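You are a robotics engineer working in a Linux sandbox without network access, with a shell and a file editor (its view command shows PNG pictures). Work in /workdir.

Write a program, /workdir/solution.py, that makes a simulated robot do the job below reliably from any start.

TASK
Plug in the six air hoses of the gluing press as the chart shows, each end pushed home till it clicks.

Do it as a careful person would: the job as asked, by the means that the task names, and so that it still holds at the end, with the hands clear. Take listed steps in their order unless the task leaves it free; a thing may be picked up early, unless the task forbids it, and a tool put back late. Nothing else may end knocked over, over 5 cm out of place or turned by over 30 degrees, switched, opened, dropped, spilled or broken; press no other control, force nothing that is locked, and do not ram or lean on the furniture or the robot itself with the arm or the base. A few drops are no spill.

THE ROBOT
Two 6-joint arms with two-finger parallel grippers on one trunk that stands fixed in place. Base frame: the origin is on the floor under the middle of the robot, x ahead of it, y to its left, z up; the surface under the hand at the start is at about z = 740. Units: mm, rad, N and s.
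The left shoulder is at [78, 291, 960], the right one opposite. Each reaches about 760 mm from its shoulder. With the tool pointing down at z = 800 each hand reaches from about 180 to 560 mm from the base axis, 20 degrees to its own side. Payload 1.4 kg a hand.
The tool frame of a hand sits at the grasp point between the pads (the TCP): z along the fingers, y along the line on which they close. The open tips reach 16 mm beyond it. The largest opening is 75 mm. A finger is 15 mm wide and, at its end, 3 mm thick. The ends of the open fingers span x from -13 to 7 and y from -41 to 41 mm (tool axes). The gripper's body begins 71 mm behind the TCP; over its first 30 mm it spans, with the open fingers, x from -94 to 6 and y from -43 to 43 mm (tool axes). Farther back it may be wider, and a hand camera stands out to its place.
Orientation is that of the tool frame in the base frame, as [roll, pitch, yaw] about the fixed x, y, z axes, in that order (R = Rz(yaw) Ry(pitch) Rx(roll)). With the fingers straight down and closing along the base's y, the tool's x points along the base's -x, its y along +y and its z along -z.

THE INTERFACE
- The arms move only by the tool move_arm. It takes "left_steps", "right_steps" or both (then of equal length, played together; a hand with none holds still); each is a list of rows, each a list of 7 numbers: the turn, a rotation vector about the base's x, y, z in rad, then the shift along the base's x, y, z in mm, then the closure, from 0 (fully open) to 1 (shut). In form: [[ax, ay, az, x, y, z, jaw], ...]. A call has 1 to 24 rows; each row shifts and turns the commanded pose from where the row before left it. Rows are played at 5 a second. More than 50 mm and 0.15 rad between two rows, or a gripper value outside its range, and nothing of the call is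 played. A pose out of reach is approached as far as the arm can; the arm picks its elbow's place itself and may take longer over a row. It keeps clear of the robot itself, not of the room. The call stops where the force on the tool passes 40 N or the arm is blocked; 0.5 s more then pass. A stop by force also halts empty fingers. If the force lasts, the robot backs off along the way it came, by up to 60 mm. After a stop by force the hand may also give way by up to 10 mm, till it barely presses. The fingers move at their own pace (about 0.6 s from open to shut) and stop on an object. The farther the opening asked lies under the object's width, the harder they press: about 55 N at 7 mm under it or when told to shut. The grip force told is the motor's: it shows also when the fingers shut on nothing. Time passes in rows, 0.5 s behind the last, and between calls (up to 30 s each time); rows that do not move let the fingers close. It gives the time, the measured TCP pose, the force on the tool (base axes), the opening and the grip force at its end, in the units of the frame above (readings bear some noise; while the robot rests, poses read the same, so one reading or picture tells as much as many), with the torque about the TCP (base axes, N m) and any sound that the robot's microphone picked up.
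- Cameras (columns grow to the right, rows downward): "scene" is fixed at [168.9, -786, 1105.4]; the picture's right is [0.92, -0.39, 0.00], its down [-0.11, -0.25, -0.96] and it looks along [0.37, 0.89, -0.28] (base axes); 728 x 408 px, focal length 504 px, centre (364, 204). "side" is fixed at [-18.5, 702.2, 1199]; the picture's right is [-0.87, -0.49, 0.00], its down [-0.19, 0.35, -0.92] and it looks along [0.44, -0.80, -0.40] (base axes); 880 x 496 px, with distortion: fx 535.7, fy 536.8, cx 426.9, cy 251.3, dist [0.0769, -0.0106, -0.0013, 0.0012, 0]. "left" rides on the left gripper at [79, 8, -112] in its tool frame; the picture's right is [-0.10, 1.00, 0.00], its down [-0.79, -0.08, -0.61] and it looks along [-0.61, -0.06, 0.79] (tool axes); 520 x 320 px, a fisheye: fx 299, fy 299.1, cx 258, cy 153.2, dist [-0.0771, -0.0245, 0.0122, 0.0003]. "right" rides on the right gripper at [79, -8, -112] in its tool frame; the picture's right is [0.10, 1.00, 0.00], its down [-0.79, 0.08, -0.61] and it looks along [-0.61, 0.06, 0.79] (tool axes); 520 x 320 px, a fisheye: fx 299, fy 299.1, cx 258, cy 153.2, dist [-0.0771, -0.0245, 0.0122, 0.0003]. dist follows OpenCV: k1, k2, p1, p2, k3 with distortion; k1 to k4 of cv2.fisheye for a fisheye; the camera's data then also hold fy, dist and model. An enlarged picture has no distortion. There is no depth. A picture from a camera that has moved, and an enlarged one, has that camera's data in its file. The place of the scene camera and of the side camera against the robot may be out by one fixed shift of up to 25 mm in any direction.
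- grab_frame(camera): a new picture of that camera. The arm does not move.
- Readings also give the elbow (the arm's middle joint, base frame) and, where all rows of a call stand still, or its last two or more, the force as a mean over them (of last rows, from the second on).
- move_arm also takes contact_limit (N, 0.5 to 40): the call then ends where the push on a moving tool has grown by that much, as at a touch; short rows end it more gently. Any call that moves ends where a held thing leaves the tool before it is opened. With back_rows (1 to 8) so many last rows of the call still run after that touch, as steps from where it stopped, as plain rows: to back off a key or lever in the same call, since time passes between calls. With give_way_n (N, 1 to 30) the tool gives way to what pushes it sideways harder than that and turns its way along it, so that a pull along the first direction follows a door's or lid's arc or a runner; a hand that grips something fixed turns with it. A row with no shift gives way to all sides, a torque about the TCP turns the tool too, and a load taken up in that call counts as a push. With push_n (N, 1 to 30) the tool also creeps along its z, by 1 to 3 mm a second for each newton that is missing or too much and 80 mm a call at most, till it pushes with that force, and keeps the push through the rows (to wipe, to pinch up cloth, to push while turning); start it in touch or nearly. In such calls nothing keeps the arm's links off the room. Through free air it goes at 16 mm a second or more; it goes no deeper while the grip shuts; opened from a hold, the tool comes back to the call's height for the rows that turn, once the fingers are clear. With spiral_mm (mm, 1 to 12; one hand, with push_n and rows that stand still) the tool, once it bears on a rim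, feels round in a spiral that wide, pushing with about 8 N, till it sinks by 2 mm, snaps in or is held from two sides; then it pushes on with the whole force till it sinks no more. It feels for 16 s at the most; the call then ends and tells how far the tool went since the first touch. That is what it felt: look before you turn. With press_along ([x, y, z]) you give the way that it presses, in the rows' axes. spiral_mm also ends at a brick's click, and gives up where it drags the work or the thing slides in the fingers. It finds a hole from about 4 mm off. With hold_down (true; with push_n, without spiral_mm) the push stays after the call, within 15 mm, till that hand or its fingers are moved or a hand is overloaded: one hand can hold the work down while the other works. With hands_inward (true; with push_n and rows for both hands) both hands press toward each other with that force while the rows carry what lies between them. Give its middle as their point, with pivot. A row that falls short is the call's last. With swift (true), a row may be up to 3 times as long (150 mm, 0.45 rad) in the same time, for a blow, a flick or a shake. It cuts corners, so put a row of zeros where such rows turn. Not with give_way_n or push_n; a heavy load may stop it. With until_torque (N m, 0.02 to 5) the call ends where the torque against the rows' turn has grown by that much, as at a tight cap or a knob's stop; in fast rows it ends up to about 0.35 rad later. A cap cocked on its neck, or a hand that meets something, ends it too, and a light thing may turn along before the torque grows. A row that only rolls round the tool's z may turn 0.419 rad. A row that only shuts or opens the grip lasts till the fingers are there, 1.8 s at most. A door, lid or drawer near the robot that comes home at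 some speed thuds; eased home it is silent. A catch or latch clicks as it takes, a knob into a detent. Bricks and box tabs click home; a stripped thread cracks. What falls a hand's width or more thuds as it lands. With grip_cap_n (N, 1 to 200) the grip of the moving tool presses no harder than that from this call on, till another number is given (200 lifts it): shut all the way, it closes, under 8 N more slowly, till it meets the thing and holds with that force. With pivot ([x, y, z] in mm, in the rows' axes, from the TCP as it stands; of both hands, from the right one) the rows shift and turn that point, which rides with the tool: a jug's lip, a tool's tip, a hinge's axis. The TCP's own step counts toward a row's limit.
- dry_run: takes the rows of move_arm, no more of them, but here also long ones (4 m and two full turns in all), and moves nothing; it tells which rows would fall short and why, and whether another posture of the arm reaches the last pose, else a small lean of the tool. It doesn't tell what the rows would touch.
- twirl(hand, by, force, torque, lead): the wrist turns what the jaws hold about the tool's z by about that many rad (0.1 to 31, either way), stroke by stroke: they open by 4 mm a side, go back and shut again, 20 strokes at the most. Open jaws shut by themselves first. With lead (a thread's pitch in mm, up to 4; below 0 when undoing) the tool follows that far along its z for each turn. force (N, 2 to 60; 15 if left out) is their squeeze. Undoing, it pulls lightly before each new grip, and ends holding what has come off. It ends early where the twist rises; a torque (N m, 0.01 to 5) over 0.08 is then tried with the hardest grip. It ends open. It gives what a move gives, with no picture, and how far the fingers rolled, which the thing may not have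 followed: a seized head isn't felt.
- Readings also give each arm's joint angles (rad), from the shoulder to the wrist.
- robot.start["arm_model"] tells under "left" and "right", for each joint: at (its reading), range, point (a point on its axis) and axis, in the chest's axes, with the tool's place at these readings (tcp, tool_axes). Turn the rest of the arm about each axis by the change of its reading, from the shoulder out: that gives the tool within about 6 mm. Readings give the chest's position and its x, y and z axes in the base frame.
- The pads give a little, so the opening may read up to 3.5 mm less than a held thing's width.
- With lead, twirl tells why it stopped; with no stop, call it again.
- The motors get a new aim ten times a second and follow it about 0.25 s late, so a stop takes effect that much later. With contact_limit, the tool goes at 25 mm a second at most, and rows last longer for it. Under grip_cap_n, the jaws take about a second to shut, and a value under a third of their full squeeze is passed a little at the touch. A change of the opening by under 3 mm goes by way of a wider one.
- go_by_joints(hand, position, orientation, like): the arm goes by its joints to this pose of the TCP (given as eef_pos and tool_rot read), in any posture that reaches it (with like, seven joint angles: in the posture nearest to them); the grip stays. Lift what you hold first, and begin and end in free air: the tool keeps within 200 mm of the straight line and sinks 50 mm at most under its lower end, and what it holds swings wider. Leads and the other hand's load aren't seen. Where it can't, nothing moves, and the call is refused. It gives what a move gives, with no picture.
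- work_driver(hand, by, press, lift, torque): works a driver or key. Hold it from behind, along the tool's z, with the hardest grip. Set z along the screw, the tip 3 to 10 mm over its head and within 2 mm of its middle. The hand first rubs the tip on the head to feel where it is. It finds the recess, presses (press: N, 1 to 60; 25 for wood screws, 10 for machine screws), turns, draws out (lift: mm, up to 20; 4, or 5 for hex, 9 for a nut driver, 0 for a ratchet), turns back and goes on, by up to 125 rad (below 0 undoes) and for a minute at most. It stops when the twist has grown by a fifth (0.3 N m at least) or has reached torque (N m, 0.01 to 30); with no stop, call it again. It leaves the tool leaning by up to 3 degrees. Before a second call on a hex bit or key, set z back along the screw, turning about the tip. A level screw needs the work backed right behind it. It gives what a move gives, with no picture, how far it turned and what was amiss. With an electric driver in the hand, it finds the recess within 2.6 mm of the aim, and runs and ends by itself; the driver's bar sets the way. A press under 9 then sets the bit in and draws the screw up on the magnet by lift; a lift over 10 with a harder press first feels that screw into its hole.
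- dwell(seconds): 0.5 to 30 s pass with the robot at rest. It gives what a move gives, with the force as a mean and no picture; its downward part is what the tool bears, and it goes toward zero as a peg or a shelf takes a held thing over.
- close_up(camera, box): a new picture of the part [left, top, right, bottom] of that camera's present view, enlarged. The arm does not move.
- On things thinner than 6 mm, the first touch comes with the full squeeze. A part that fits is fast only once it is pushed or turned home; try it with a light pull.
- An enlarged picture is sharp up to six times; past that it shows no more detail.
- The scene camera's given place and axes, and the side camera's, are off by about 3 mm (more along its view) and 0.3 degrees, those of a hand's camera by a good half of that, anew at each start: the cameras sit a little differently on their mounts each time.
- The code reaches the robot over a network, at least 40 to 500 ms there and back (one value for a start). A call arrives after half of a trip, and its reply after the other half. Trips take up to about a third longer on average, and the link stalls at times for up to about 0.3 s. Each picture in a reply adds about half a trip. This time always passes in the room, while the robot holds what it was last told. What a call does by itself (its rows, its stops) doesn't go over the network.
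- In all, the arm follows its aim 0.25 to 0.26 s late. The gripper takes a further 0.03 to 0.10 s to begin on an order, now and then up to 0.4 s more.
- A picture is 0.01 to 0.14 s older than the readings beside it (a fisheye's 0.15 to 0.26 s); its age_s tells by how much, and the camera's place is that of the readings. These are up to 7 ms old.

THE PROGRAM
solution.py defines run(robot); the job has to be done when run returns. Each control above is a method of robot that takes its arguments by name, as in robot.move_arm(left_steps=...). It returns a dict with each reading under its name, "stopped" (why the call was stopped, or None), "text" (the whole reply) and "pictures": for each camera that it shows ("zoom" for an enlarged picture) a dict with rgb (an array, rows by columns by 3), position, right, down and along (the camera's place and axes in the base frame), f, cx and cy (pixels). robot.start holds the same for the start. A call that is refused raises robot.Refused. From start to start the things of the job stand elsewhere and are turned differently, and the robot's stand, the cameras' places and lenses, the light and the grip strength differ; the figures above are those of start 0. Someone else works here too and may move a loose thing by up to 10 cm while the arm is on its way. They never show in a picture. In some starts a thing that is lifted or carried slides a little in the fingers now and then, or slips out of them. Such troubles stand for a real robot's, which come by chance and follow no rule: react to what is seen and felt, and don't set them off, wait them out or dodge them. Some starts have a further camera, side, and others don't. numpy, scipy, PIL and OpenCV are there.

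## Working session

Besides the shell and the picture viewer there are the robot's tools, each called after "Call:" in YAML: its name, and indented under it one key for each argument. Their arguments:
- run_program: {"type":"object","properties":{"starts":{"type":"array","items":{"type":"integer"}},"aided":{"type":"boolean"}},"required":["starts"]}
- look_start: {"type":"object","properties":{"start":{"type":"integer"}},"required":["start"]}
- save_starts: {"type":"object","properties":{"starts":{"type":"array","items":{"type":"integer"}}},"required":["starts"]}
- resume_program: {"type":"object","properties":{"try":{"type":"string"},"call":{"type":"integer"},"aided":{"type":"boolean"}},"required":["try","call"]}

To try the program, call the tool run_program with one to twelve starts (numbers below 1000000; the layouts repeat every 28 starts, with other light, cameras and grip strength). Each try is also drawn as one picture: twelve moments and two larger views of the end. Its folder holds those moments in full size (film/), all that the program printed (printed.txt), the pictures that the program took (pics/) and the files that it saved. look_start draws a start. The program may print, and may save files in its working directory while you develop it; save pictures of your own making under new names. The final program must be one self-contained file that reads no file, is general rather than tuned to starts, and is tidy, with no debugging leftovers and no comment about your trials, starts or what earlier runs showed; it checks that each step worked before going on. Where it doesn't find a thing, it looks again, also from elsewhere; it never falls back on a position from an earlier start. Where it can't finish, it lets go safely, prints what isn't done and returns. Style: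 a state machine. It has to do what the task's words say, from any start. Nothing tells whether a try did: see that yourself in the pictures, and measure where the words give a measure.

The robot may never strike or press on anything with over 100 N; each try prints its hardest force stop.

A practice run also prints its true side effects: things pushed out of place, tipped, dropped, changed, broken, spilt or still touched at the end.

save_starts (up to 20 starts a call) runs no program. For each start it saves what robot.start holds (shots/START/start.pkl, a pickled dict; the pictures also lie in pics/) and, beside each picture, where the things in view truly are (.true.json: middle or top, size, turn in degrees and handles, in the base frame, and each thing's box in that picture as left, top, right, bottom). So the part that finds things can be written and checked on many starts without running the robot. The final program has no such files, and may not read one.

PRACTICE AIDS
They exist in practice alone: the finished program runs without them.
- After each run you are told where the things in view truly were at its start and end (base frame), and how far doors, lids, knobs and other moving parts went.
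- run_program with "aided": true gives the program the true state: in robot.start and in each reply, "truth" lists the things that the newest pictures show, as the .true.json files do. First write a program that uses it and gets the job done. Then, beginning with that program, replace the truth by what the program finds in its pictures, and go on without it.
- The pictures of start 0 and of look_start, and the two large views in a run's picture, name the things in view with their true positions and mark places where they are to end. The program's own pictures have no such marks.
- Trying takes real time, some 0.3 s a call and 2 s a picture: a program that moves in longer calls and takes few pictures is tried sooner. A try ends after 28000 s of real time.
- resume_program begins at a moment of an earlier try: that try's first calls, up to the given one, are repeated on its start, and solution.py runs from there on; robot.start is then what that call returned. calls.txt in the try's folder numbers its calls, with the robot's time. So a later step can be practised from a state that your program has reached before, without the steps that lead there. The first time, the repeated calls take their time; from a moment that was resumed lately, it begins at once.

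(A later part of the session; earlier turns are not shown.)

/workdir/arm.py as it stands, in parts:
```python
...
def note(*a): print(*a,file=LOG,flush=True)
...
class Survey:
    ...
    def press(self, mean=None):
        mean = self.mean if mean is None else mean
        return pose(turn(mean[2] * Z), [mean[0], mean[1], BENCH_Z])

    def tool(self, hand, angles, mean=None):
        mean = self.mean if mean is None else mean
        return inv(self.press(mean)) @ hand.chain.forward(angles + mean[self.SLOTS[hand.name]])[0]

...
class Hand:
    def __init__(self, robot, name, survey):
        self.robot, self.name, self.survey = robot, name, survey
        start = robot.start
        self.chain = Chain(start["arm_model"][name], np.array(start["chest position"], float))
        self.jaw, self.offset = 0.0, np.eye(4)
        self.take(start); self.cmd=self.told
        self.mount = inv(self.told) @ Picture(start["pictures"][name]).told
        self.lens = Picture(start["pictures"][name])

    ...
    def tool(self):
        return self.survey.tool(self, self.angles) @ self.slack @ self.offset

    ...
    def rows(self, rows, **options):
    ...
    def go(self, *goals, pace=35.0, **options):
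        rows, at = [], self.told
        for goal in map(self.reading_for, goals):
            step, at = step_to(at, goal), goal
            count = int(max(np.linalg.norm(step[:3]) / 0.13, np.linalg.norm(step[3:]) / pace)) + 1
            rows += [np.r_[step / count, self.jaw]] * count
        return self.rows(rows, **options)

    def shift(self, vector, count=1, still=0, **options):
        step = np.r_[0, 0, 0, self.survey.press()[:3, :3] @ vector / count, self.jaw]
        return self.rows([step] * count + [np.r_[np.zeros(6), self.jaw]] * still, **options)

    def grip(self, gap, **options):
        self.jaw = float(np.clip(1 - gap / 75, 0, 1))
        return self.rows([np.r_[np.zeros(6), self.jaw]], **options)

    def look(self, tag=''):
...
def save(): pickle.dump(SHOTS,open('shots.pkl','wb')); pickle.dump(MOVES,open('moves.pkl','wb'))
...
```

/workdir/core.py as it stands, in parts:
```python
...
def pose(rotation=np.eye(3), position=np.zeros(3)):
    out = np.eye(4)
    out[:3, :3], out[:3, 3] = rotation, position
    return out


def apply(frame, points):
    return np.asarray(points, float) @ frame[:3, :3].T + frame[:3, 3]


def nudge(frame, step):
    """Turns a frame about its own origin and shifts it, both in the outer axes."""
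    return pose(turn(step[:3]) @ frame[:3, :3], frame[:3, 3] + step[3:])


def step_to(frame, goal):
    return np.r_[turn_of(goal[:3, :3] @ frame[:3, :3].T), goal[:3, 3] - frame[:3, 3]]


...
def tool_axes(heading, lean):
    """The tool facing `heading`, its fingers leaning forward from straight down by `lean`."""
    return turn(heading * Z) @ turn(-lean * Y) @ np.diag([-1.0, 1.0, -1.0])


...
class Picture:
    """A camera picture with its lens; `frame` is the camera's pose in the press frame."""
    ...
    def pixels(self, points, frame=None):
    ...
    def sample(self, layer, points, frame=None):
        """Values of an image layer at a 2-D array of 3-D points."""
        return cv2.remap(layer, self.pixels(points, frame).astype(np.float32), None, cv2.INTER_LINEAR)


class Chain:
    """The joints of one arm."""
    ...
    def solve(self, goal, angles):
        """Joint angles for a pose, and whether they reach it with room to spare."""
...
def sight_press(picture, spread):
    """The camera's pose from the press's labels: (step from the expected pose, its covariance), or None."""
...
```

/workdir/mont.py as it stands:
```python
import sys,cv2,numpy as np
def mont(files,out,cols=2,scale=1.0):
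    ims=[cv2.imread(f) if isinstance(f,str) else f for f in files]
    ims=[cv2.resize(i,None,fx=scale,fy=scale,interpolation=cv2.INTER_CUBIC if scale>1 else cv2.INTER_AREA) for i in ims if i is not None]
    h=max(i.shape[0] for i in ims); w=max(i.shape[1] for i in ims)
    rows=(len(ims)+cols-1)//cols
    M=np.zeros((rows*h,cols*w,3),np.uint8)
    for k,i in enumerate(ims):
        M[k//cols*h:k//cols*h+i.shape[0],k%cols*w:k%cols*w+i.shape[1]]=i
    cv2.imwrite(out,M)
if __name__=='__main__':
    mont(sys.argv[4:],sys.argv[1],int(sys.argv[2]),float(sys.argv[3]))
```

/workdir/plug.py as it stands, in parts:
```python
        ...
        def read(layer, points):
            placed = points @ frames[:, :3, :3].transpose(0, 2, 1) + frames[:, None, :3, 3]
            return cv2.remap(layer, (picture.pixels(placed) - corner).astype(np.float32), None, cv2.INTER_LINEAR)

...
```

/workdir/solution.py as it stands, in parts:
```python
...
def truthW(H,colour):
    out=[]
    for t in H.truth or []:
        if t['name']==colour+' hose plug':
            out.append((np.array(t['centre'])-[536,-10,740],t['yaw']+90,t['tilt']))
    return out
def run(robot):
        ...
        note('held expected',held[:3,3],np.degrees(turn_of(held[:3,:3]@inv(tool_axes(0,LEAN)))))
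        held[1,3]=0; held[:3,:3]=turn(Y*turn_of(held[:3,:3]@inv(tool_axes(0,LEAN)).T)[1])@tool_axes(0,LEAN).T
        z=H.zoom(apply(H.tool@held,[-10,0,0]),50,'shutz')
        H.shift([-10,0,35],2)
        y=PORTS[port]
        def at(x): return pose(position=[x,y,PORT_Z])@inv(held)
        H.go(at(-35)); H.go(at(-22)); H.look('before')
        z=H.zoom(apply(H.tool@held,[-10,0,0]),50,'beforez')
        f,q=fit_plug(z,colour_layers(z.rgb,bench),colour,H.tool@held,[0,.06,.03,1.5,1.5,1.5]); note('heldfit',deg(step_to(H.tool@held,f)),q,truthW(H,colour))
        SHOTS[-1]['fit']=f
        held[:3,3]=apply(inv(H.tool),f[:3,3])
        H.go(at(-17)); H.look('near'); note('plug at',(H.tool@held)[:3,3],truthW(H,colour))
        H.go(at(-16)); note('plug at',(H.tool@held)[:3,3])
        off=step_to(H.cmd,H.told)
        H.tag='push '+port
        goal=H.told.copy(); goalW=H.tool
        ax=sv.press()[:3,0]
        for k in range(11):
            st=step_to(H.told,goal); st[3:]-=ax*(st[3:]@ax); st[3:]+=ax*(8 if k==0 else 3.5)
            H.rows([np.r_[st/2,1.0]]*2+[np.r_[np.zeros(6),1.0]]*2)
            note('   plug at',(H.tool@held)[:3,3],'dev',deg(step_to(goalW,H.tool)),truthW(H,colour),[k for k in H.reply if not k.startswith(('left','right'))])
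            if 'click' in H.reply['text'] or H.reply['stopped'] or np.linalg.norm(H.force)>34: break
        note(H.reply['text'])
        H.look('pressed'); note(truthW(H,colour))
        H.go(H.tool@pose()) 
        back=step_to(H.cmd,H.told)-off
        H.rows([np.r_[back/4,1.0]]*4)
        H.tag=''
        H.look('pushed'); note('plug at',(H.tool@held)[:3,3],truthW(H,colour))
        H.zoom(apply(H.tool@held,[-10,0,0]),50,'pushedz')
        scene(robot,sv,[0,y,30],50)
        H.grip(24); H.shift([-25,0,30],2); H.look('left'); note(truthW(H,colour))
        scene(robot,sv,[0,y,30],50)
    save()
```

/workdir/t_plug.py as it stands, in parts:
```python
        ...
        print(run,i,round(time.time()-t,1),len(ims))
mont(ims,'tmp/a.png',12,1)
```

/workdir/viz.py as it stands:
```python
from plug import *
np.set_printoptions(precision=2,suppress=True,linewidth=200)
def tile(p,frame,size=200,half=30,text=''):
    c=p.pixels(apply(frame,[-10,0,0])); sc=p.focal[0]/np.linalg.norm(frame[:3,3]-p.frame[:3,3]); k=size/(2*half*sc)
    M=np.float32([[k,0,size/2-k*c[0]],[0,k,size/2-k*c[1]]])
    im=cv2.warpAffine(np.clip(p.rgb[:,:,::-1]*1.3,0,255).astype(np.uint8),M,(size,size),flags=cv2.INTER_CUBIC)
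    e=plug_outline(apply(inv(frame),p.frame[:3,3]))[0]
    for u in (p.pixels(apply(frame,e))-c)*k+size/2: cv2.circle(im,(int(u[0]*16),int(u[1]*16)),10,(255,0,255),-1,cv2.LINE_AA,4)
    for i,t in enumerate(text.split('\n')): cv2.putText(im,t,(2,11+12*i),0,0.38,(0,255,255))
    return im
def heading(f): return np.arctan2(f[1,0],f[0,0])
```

```bash
cd /workdir && cat > t_reach.py <<'EOF'
from core import *
import pickle
np.set_printoptions(precision=2,suppress=True,linewidth=200)
for s in range(0,28,3):
    d=pickle.load(open(f'shots/{s}/start.pkl','rb')); print(s,d['chest position'],d['arm_model']['left']['point'][0],d['arm_model']['right']['point'][0],d['left_eef_pos'])
d=pickle.load(open('shots/23/start.pkl','rb'))
ch=Chain(d['arm_model']['left'],np.array(d['chest position']))
P=pose(position=[536,-10,740])
q0=np.array([0.3,0.6,1.5,0.3,1.57,0])
for y in (295,255,57,19,-19,-57,-95):
    q,ok=ch.solve(P@pose(tool_axes(0,np.radians(40)),[-24,y,41]),q0); print(y,q,ok)
print('heading range at lean 40')
for x in (-50,-100,-150,-200,-250):
    row=[]
    for y in (400,300,200,100,0,-50,-100,-150):
        ok=[h for h in range(-180,180,10) if ch.solve(P@pose(tool_axes(np.radians(h),np.radians(40)),[x,y,16]),q0)[1]]
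        row.append('%4d..%4d'%(min(ok),max(ok)) if ok else '     -    ')
    print(x,' '.join(row))
print('lean 0')
for x in (-50,-100,-150,-200,-250):
    row=[]
    for y in (400,300,200,100,0,-50,-100,-150):
        ok=[h for h in range(-180,180,10) if ch.solve(P@pose(tool_axes(np.radians(h),0),[x,y,16]),q0)[1]]
        row.append('%4d..%4d'%(min(ok),max(ok)) if ok else '     -    ')
    print(x,' '.join(row))
EOF
python3 t_reach.py
```

```text
0 [-0.1, 0.1, 960.0] [60.0, 300.0, -40.9] [60.0, -300.0, -40.9] [296.8, 154.7, 1002.4]
3 [0.3, 0.0, 960.1] [60.0, 300.0, -40.9] [60.0, -300.0, -40.9] [307.5, 133.5, 1002.3]
6 [0.0, 0.1, 960.0] [60.0, 300.0, -40.9] [60.0, -300.0, -40.9] [302.0, 142.4, 1002.4]
9 [0.0, -0.0, 960.0] [60.0, 300.0, -40.9] [60.0, -300.0, -40.9] [248.2, 112.7, 1033.2]
12 [-0.0, -0.1, 960.2] [60.0, 300.0, -40.9] [60.0, -300.0, -40.9] [298.8, 148.5, 1002.3]
15 [0.1, 0.1, 959.9] [60.0, 300.0, -40.9] [60.0, -300.0, -40.9] [312.3, 121.7, 1002.2]
18 [0.0, -0.2, 959.8] [60.0, 300.0, -40.9] [60.0, -300.0, -40.9] [305.4, 135.0, 1002.3]
21 [-0.2, -0.1, 960.1] [60.0, 300.0, -40.9] [60.0, -300.0, -40.9] [298.5, 150.0, 1002.4]
24 [0.1, -0.0, 960.0] [60.0, 300.0, -40.9] [60.0, -300.0, -40.9] [296.5, 155.8, 1002.4]
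27 [0.1, -0.0, 960.1] [60.0, 300.0, -40.9] [60.0, -300.0, -40.9] [297.8, 150.7, 1002.2]
295 [ 0.04  0.58  2.08 -0.21  1.6   0.03] True
255 [ 0.14  0.59  2.06 -0.2   1.66  0.11] True
57 [0.59 0.8  1.64 0.1  1.94 0.47] True
19 [0.65 0.87 1.49 0.19 1.97 0.53] True
-19 [0.71 0.96 1.31 0.3  2.01 0.59] True
-57 [0.77 1.07 1.08 0.44 2.03 0.64] True
-95 [0.82 1.24 0.75 0.63 2.06 0.69] True
heading range at lean 40
-50  -80.. 110 -100..  90 -110..  80 -120..  70 -120..  50 -110..  30 -100..  10  -80.. -10
-100  -80.. 110 -100..  90 -110..  80 -120..  70 -140..  60 -130..  40 -120..  20 -100..   0
-150  -80.. 110  -90..  90 -110..  70 -130..  60 -140..  50 -140..  50 -140..  30 -120..  10
-200  -70.. 110  -90..  90 -110..  70 -130..  60 -140..  50 -150..  40 -150..  40 -140..  20
-250  -70.. 110  -90..  80 -110..  60 -130..  50 -150..  40 -150..  40 -160..  40 -150..  20
lean 0
-50 -100.. 130 -120.. 110 -130.. 100 -140..  90 -150..  80      -          -          -    
-100 -100.. 130 -120.. 110 -130.. 100 -140..  90 -150..  80 -160..  70      -          -    
-150 -100.. 130 -120.. 120 -140.. 100 -150..  80 -160..  70 -160..  70 -170..  60      -    
-200 -100.. 140 -120.. 120 -140.. 100 -150..  80 -160..  70 -170..  60 -170..  60 -170..  60
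-250 -100.. 140 -120.. 120 -150..  90 -160..  70 -170..  60 -170..  60 -180..  50 -180..  50
```

View /workdir/runs/009_start23/film.png

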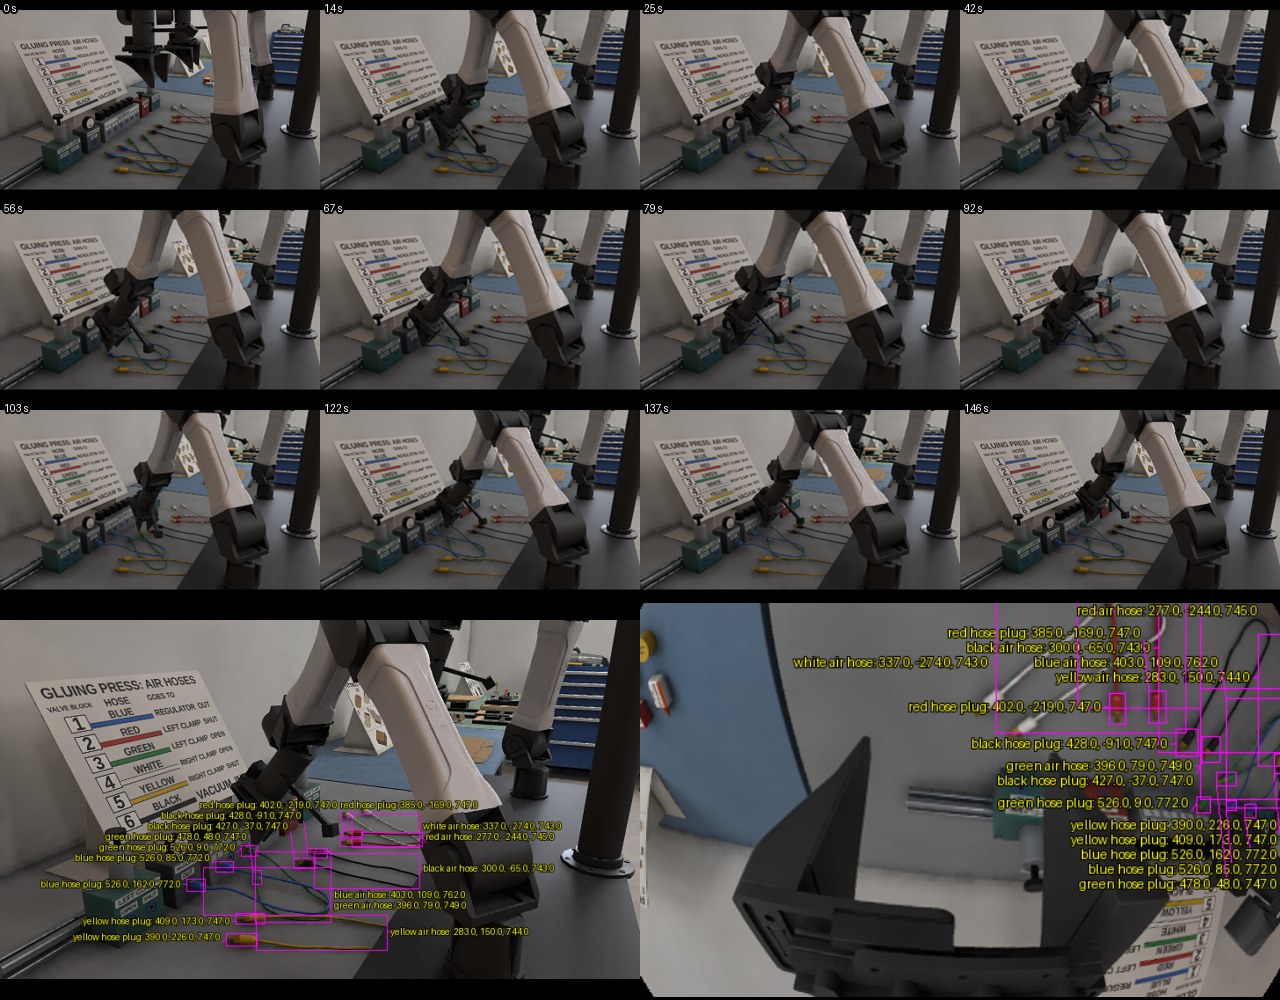

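```bash
cd /workdir && cat > t_top.py <<'EOF'
from core import *
from mont import mont
import pickle,json,sys
ims=[]
for s in range(28):
    d=pickle.load(open(f'shots/{s}/start.pkl','rb'))
    xs=np.arange(10,-400,-2.0); ys=np.arange(450,-451,-2.0)
    G=np.stack(np.broadcast_arrays(xs[:,None],ys,3.0),-1)
    out=np.zeros(G.shape,np.float32)
    for cam in('left','right'):
        p=Picture(d['pictures'][cam]); p.frame=pose(position=[-536,10,-740])@p.told
        r=sight_press(p,np.diag([.04,.05,.04,15,20,2])**2)
        if r: p.frame=nudge(p.frame,r[0])
        im=p.sample(p.rgb,G); im*=130/max(np.median(im[im>0]),1)
        m=(G[...,1]>0)==(cam=='left')
        out[m]=im[m]
    o=np.clip(out[:,:,::-1],0,255).astype(np.uint8).copy(); cv2.putText(o,str(s),(3,14),0,.5,(0,255,255))
    ims.append(o)
mont(ims,'tmp/a.png',4,1)
EOF
python3 t_top.py
```

```text
(no output)
```

View /workdir/tmp/a.png

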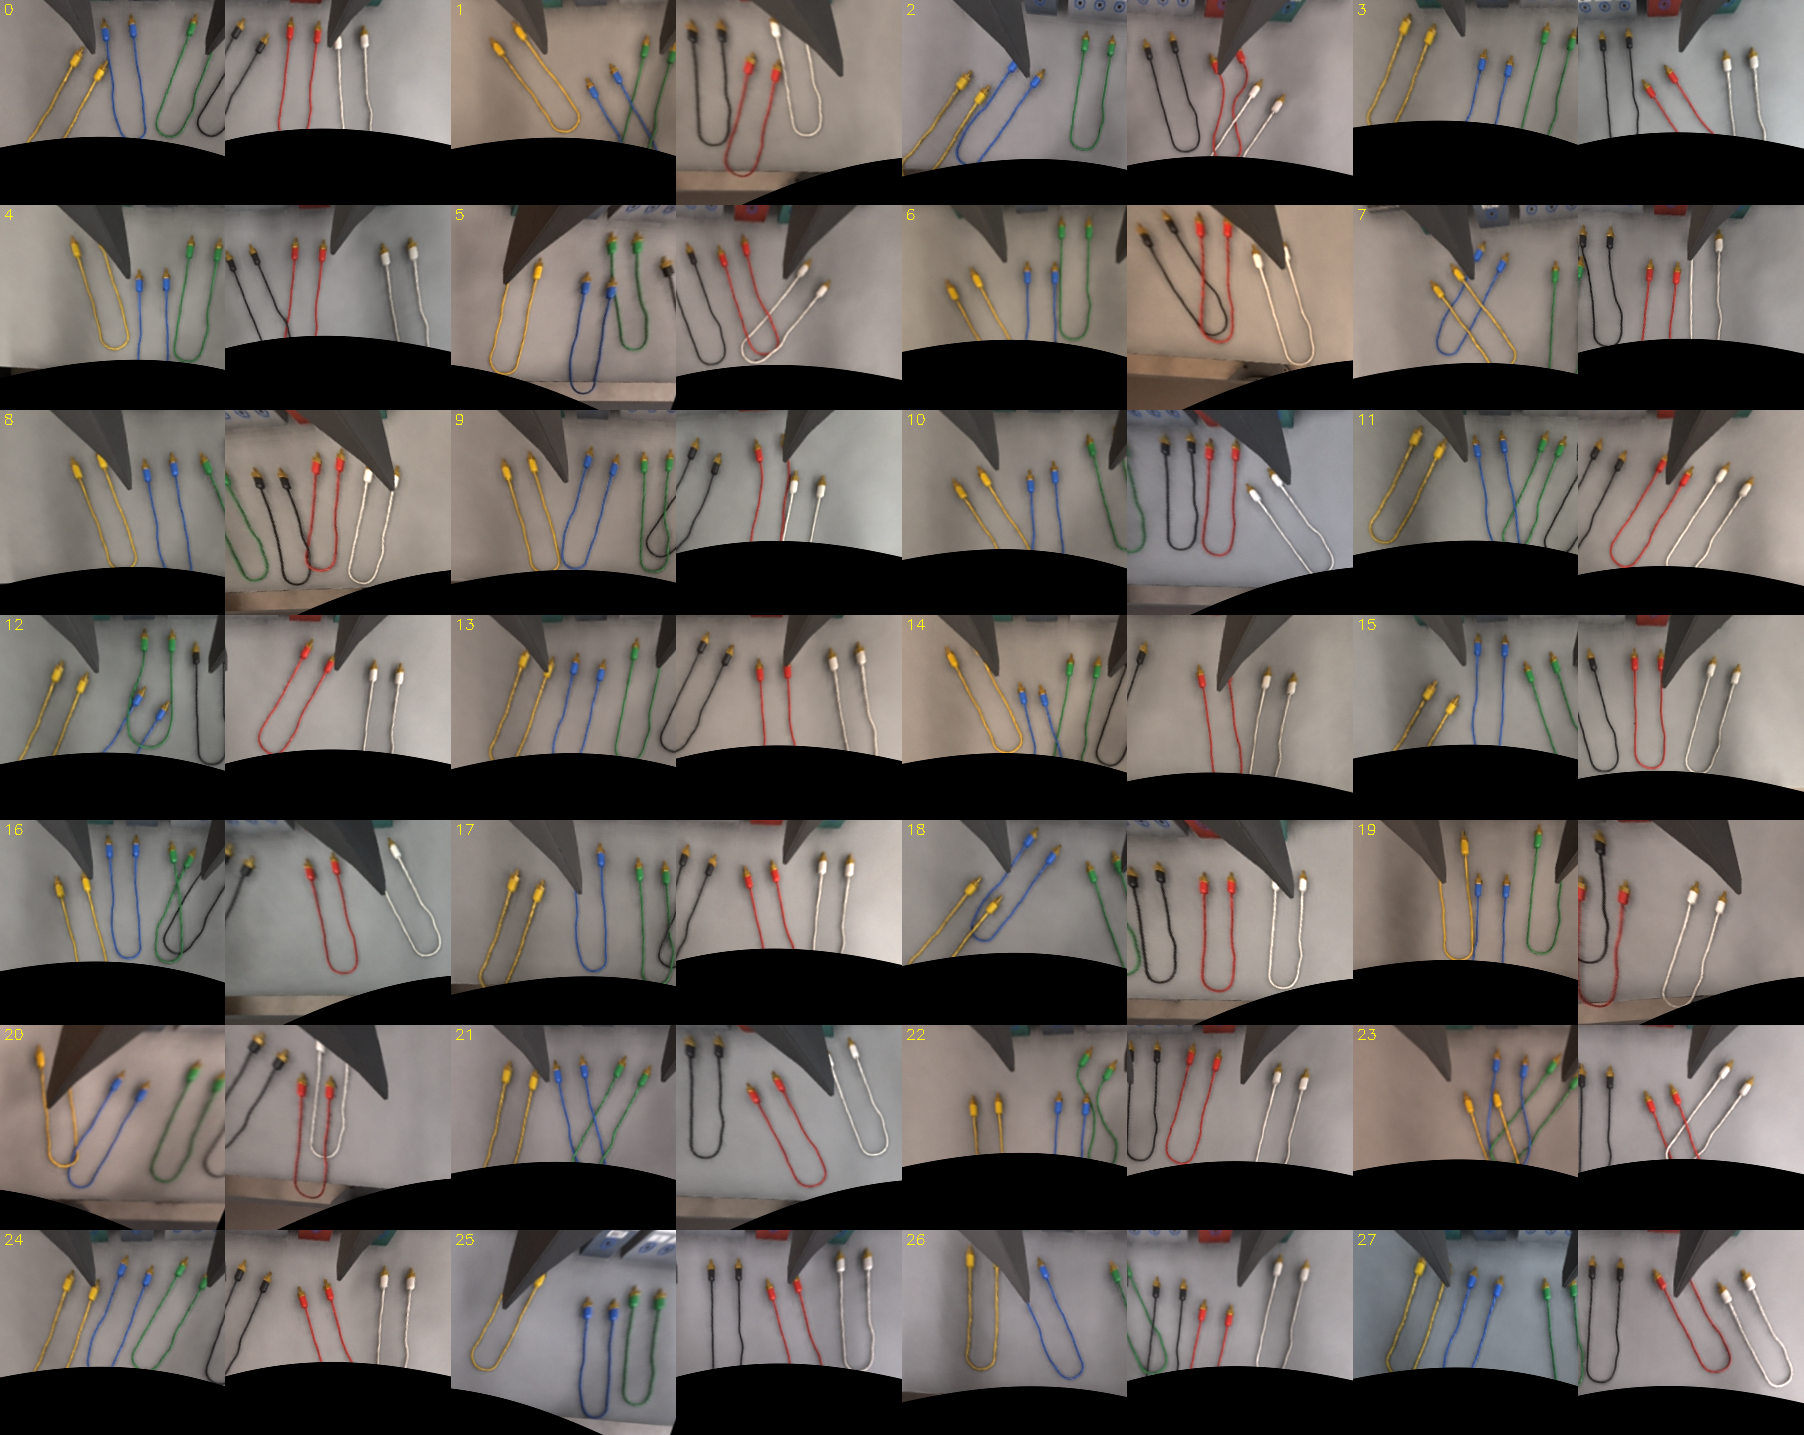

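```bash
cd /workdir && python3 - <<'EOF'
s=open('solution.py').read()
a=s.index("        H.go(at(-17))"); b=s.index("    save()")
s=s[:a]+"""        ax=sv.press()[:3,0]
        offs={0:[(0,0),(1.5,0),(-1.5,0),(0,1.5),(0,-1.5),(2.5,0),(-2.5,0),(0,2.5),(0,-2.5)],1:[(0,3.5),(0,-3.5),(3.5,0),(-3.5,0),(2,2),(-2,-2)],2:[]}[mode]
        def push(n):
            goal=H.told.copy(); goalW=H.tool; off=step_to(H.cmd,H.told)
            for k in range(n):
                st=step_to(H.told,goal); st[3:]-=ax*(st[3:]@ax); st[3:]+=ax*(8 if k==0 else 4.5)
                H.rows([np.r_[st/2,1.0]]*2)
                if 'heard' in H.reply: break
            return off
        def aim(dy,dz):
            H.go(nudge(at(-18),np.r_[0,0,0,0,dy,dz])); H.look('near')
            for i in range(3):
                H.go(nudge(at(-15),np.r_[0,0,0,0,dy,dz]))
                if np.abs((H.tool@held)[1:3,3]-[y+dy,PORT_Z+dz]).max()<.5: break
        for dy,dz in offs:
            aim(dy,dz); H.look('aim'); t0=truthW(H,colour); e0=(H.tool@held)[:3,3]
            c0=H.cmd.copy()
            push(3); H.look('in'); note('RESULT',dy,dz,'est',e0,'true',t0,'-> est',(H.tool@held)[:3,3],H.force,truthW(H,colour))
            H.rows([np.r_[step_to(H.cmd,c0)/3,1.0]]*3); H.shift(-10*X,2)
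        aim(0,0); off=push(12); note('RESULT snap',H.reply.get('heard'))
        H.rows([np.r_[(step_to(H.cmd,H.told)-off)/4,1.0]]*4)
        if mode==2:
            goal=H.told.copy()
            for k in range(9):
                st=step_to(H.told,goal); st[3:]-=ax*(st[3:]@ax); st[3:]-=ax*5
                H.rows([np.r_[st/2,1.0]]*2); H.look('pull'); note('RESULT pull',(H.tool@held)[:3,3],H.force,truthW(H,colour),H.reply.get('heard'))
            H.rows([np.r_[(step_to(H.cmd,H.told)-off)/4,1.0]]*4)
        H.grip(24); H.shift([-25,0,30],2); H.look('left'); note(truthW(H,colour))
"""+s[b:]
s=s.replace("[0,.06,.03,1.5,1.5,1.5]","[0,.03,.02,0.5,1.5,1.5]")
open('solution.py','w').write(s)
EOF
```

```text
(no output)
```

Call:
run_program:
  starts: [23]
  aided: true

```text
start 23: the program ran to its end; ended at 304 s after 276 calls; force stops 0; side effects: none; picture: runs/010_start23/film.png
truly, at the start (base frame, mm): yellow air hose middle [274.0, 159.0, 744.0]; yellow hose plug middle [390.0, 226.0, 747.0], turned -71.0 degrees; yellow hose plug middle [401.0, 172.0, 747.0], turned -70.0 degrees; blue air hose middle [339.0, 146.0, 747.0]; blue hose plug middle [470.0, 170.0, 747.0], turned -97.0 degrees; blue hose plug middle [459.0, 116.0, 747.0], turned -98.0 degrees; green air hose middle [345.0, 111.0, 743.0]; green hose plug middle [464.0, 59.0, 747.0], turned -124.0 degrees; green hose plug middle [434.0, 14.0, 747.0], turned -123.0 degrees; black air hose middle [300.0, -65.0, 743.0]; black hose plug middle [427.0, -37.0, 747.0], turned -90.0 degrees; black hose plug middle [428.0, -91.0, 747.0], turned -90.0 degrees; red air hose middle [277.0, -244.0, 745.0]; red hose plug middle [385.0, -169.0, 747.0], turned -65.0 degrees; red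 hose plug middle [402.0, -219.0, 747.0], turned -65.0 degrees; white air hose middle [337.0, -274.0, 743.0]
truly, at the end (base frame, mm): yellow air hose middle [281.0, 152.0, 743.0]; yellow hose plug middle [390.0, 226.0, 747.0], turned -71.0 degrees; yellow hose plug middle [409.0, 174.0, 747.0], turned -60.0 degrees; blue air hose middle [402.0, 111.0, 760.0]; blue hose plug middle [525.0, 162.0, 772.0], turned -90.0 degrees; blue hose plug middle [526.0, 85.0, 772.0], turned -90.0 degrees; green air hose middle [377.0, 72.0, 743.0]; green hose plug middle [501.0, 46.0, 747.0], turned -126.0 degrees; green hose plug middle [487.0, 3.0, 747.0], turned -106.0 degrees; black air hose middle [300.0, -65.0, 743.0]; black hose plug middle [427.0, -37.0, 747.0], turned -90.0 degrees; black hose plug middle [428.0, -91.0, 747.0], turned -90.0 degrees; red air hose middle [277.0, -244.0, 745.0]; red hose plug middle [385.0, -169.0, 747.0], turned -65.0 degrees; red hose plug middle [402.0, -219.0, 747.0], turned -65.0 degrees; white air hose middle [337.0, -274.0, 743.0]
```

```bash
cd /workdir; grep -E 'RESULT|heldfit' runs/010_start23/log.txt | sed 's/array//g; s/np.float64//g' | sed -E "s/  +/ /g; s/\(\(\[-[4-9][0-9]\.[^)]*\)[^)]*\),? ?//g" | cut -c1-250
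```

```text
heldfit [ 0. -0.77 -0.27 0.7 1.27 0.43] [0.45 0.27 0.55 0.1 ] [(([-31., 93., 33.]), 0.0, 90)]
RESULT 0 0 est [-15.53 95.36 31.5 ] true [(([-24., 95., 31.]), 1.0, 90)] -> est [-5.62 95.37 32.2 ] [-11.5 2.5 11.3] [(([-14., 95., 32.]), 0.0, 90)]
RESULT 1.5 0 est [-13.81 96.72 31.91] true [(([-22., 96., 32.]), 0.0, 91)] -> est [-6.26 95.45 31.89] [-8.2 1.3 8.8] [(([-15., 95., 32.]), 0.0, 90)]
RESULT -1.5 0 est [-15.27 94.52 31.49] true [(([-23., 94., 31.]), 0.0, 91)] -> est [-7.02 95.25 30.99] [-5.7 1.9 7. ] [(([-15., 95., 31.]), 1.0, 92)]
RESULT 0 1.5 est [-14.23 95.6 34.09] true [(([-22., 95., 34.]), 0.0, 92)] -> est [-9.92 95.49 31.25] [-5.9 0.2 0.7] [(([-18., 95., 32.]), 0.0, 91)]
RESULT 0 -1.5 est [-15.51 96.91 29.13] true [(([-24., 96., 29.]), 0.0, 92)] -> est [-5.6 95.39 30.5 ] [-10.8 2.7 12.7] [(([-14., 95., 31.]), 0.0, 93)]
RESULT 2.5 0 est [-14.65 98.12 32.3 ] true [(([-23., 97., 33.]), 1.0, 93)] -> est [-14.08 99.16 27.73] [-4.9 0.5 -1.2] [(([-22., 99., 28.]), 0.0, 92)]
RESULT -2.5 0 est [-15.81 92.55 31.55] true [(([-24., 92., 32.]), 0.0, 93)] -> est [-14.04 91.53 27.13] [-2.3 -1.1 1.5] [(([-22., 91., 28.]), -1.0, 92)]
RESULT 0 2.5 est [-14.3 95.38 34.77] true [(([-23., 95., 35.]), 0.0, 93)] -> est [-11.08 95.47 30.66] [-2.1 0.7 -2. ] [(([-19., 95., 31.]), 0.0, 92)]
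RESULT 0 -2.5 est [-13.53 95.52 30.11] true [(([-22., 95., 31.]), 0.0, 94)] -> est [-5.85 95.42 30.06] [-13.6 2.5 13.4] [(([-14., 95., 31.]), 0.0, 93)]
RESULT snap snap
heldfit [-0. -0.86 0.98 0.58 1.42 0.43] [0.55 0.28 0.55 0.13] [(([-30., 172., 34.]), 1.0, 90), (([-10., 95., 31.]), 0.0, 92)]
RESULT 0 3.5 est [-14.92 171.91 35.5 ] true [(([-24., 171., 35.]), 1.0, 90), (([-10., 95., 31.]), 0.0, 92)] -> est [ -9.25 172.59 32.39] [-4.5 -0.1 3.1] [(([-19., 172., 32.]), 0.0, 89), (([-10., 95., 31.]), 0.0, 92)]
RESULT 0 -3.5 est [-14.69 172.13 28.63] true [(([-24., 171., 29.]), 0.0, 90), (([-10., 95., 31.]), 0.0, 92)] -> est [-13.16 172.93 24.38] [-3.6 0.4 -0.4] [(([-22., 172., 24.]), 0.0, 89), (([-10., 95., 31.]), 0.0, 92)]
RESULT 3.5 0 est [-15.07 176.57 32.28] true [(([-24., 176., 32.]), 0.0, 90), (([-10., 95., 31.]), 0.0, 92)] -> est [-13.16 175.86 28.31] [-2.1 0.1 0. ] [(([-22., 175., 28.]), 0.0, 88), (([-10., 95., 31.]), 0.0, 92)]
RESULT -3.5 0 est [-14. 168.47 32.16] true [(([-23., 168., 32.]), 0.0, 90), (([-10., 95., 32.]), 0.0, 92)] -> est [-13.26 166.98 27.57] [-2.8 0.5 1.3] [(([-23., 166., 28.]), 0.0, 89), (([-10., 95., 32.]), 0.0, 92)]
RESULT 2 2 est [-15.06 174.63 34.78] true [(([-24., 174., 35.]), 0.0, 90), (([-10., 95., 32.]), 0.0, 92)] -> est [ -9.03 172.86 32.31] [-6.4 1.4 2.6] [(([-18., 172., 32.]), 0.0, 89), (([-10., 95., 32.]), 0.0, 92)]
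RESULT -2 -2 est [-14.66 171.04 29.96] true [(([-24., 170., 30.]), 0.0, 90), (([-10., 95., 32.]), 0.0, 92)] -> est [-13.19 169.78 24.51] [-4.2 0.3 0.7] [(([-22., 169., 25.]), 0.0, 89), (([-10., 95., 32.]), 0.0, 92)]
RESULT snap snap
heldfit [-0. -0.6 0.94 0.74 1.34 -0.19] [0.42 0.31 0.58 0.08] [(([-32., 21., 32.]), 0.0, 90)]
RESULT snap snap
RESULT pull [ 0.64 19.44 31.12] [ 0.2 -1.3 3.9] [(([-10., 19., 32.]), 0.0, 92)] None
RESULT pull [ 0.47 19.43 31.09] [ 5.8 -2.8 -1.6] [(([-10., 19., 31.]), 0.0, 92)] None
RESULT pull [-0.22 19.44 31.31] [ 6.4 -0.5 -4.6] [(([-10., 19., 32.]), 0.0, 91)] None
RESULT pull [-0.66 19.46 31.23] [ 9.4 -3.8 -4.8] [(([-11., 19., 32.]), 0.0, 92)] None
RESULT pull [-10.45 19.5 31.28] [ 4.4 -2.8 -0.9] [(([-35., 56., 7.]), -41.0, 90), (([-31., 27., 26.]), 0.0, 88)] None
RESULT pull [-30.2 35.98 21.67] [ 2. -1.5 -1. ] [(([-35., 56., 7.]), -38.0, 90), ] None
RESULT pull [-34.35 23.02 29.99] [ 2.6 -1.3 -1. ] [(([-35., 56., 7.]), -38.0, 90), ] None
RESULT pull [-37.78 23.65 30.4 ] [ 2.5 -2.2 -0.7] [(([-35., 56., 7.]), -38.0, 90), ] None
RESULT pull [-42.87 22.27 30.48] [ 2. -2.1 -0.9] [(([-35., 56., 7.]), -37.0, 90), ] None
```

```bash
cd /workdir && cat > t_fing.py <<'EOF'
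from viz import *
from mont import mont
import pickle
S=pickle.load(open('runs/010_start23/shots.pkl','rb'))
FINGER=np.array([(6,0,16),(6,3,16),(-8,0,13),(-8,4,13),(6,5,0),(6,12,-19),(-42,0,-19),(-42,8,-19),(6,24,-45),(-67,0,-35),(-67,8,-35),(-94,0,-42),(-94,8,-42),(6,0,-45),(-94,0,-71)],float)
ims=[]
for s in [S[0],S[1],[s for s in S if s['tag']=='before'][0]]:
    p=Picture(s['pic']); p.frame=s['frame']
    im=cv2.resize(np.clip(p.rgb[:,:,::-1]*1.4,0,255).astype(np.uint8),None,fx=1.25,fy=1.25,interpolation=cv2.INTER_CUBIC)
    for side in(1,-1):
        for k,u in enumerate(p.pixels(apply(s['tool'],(FINGER+[0,s['gap']/2,0])*[1,side,1]))):
            cv2.circle(im,tuple((u*1.25).astype(int)),2,(0,255,255),-1); cv2.putText(im,str(k),tuple((u*1.25).astype(int)+3),0,.35,(0,255,255))
    ims.append(im)
mont(ims,'tmp/a.png',3,1)
EOF
python3 t_fing.py
```

```text
(no output)
```

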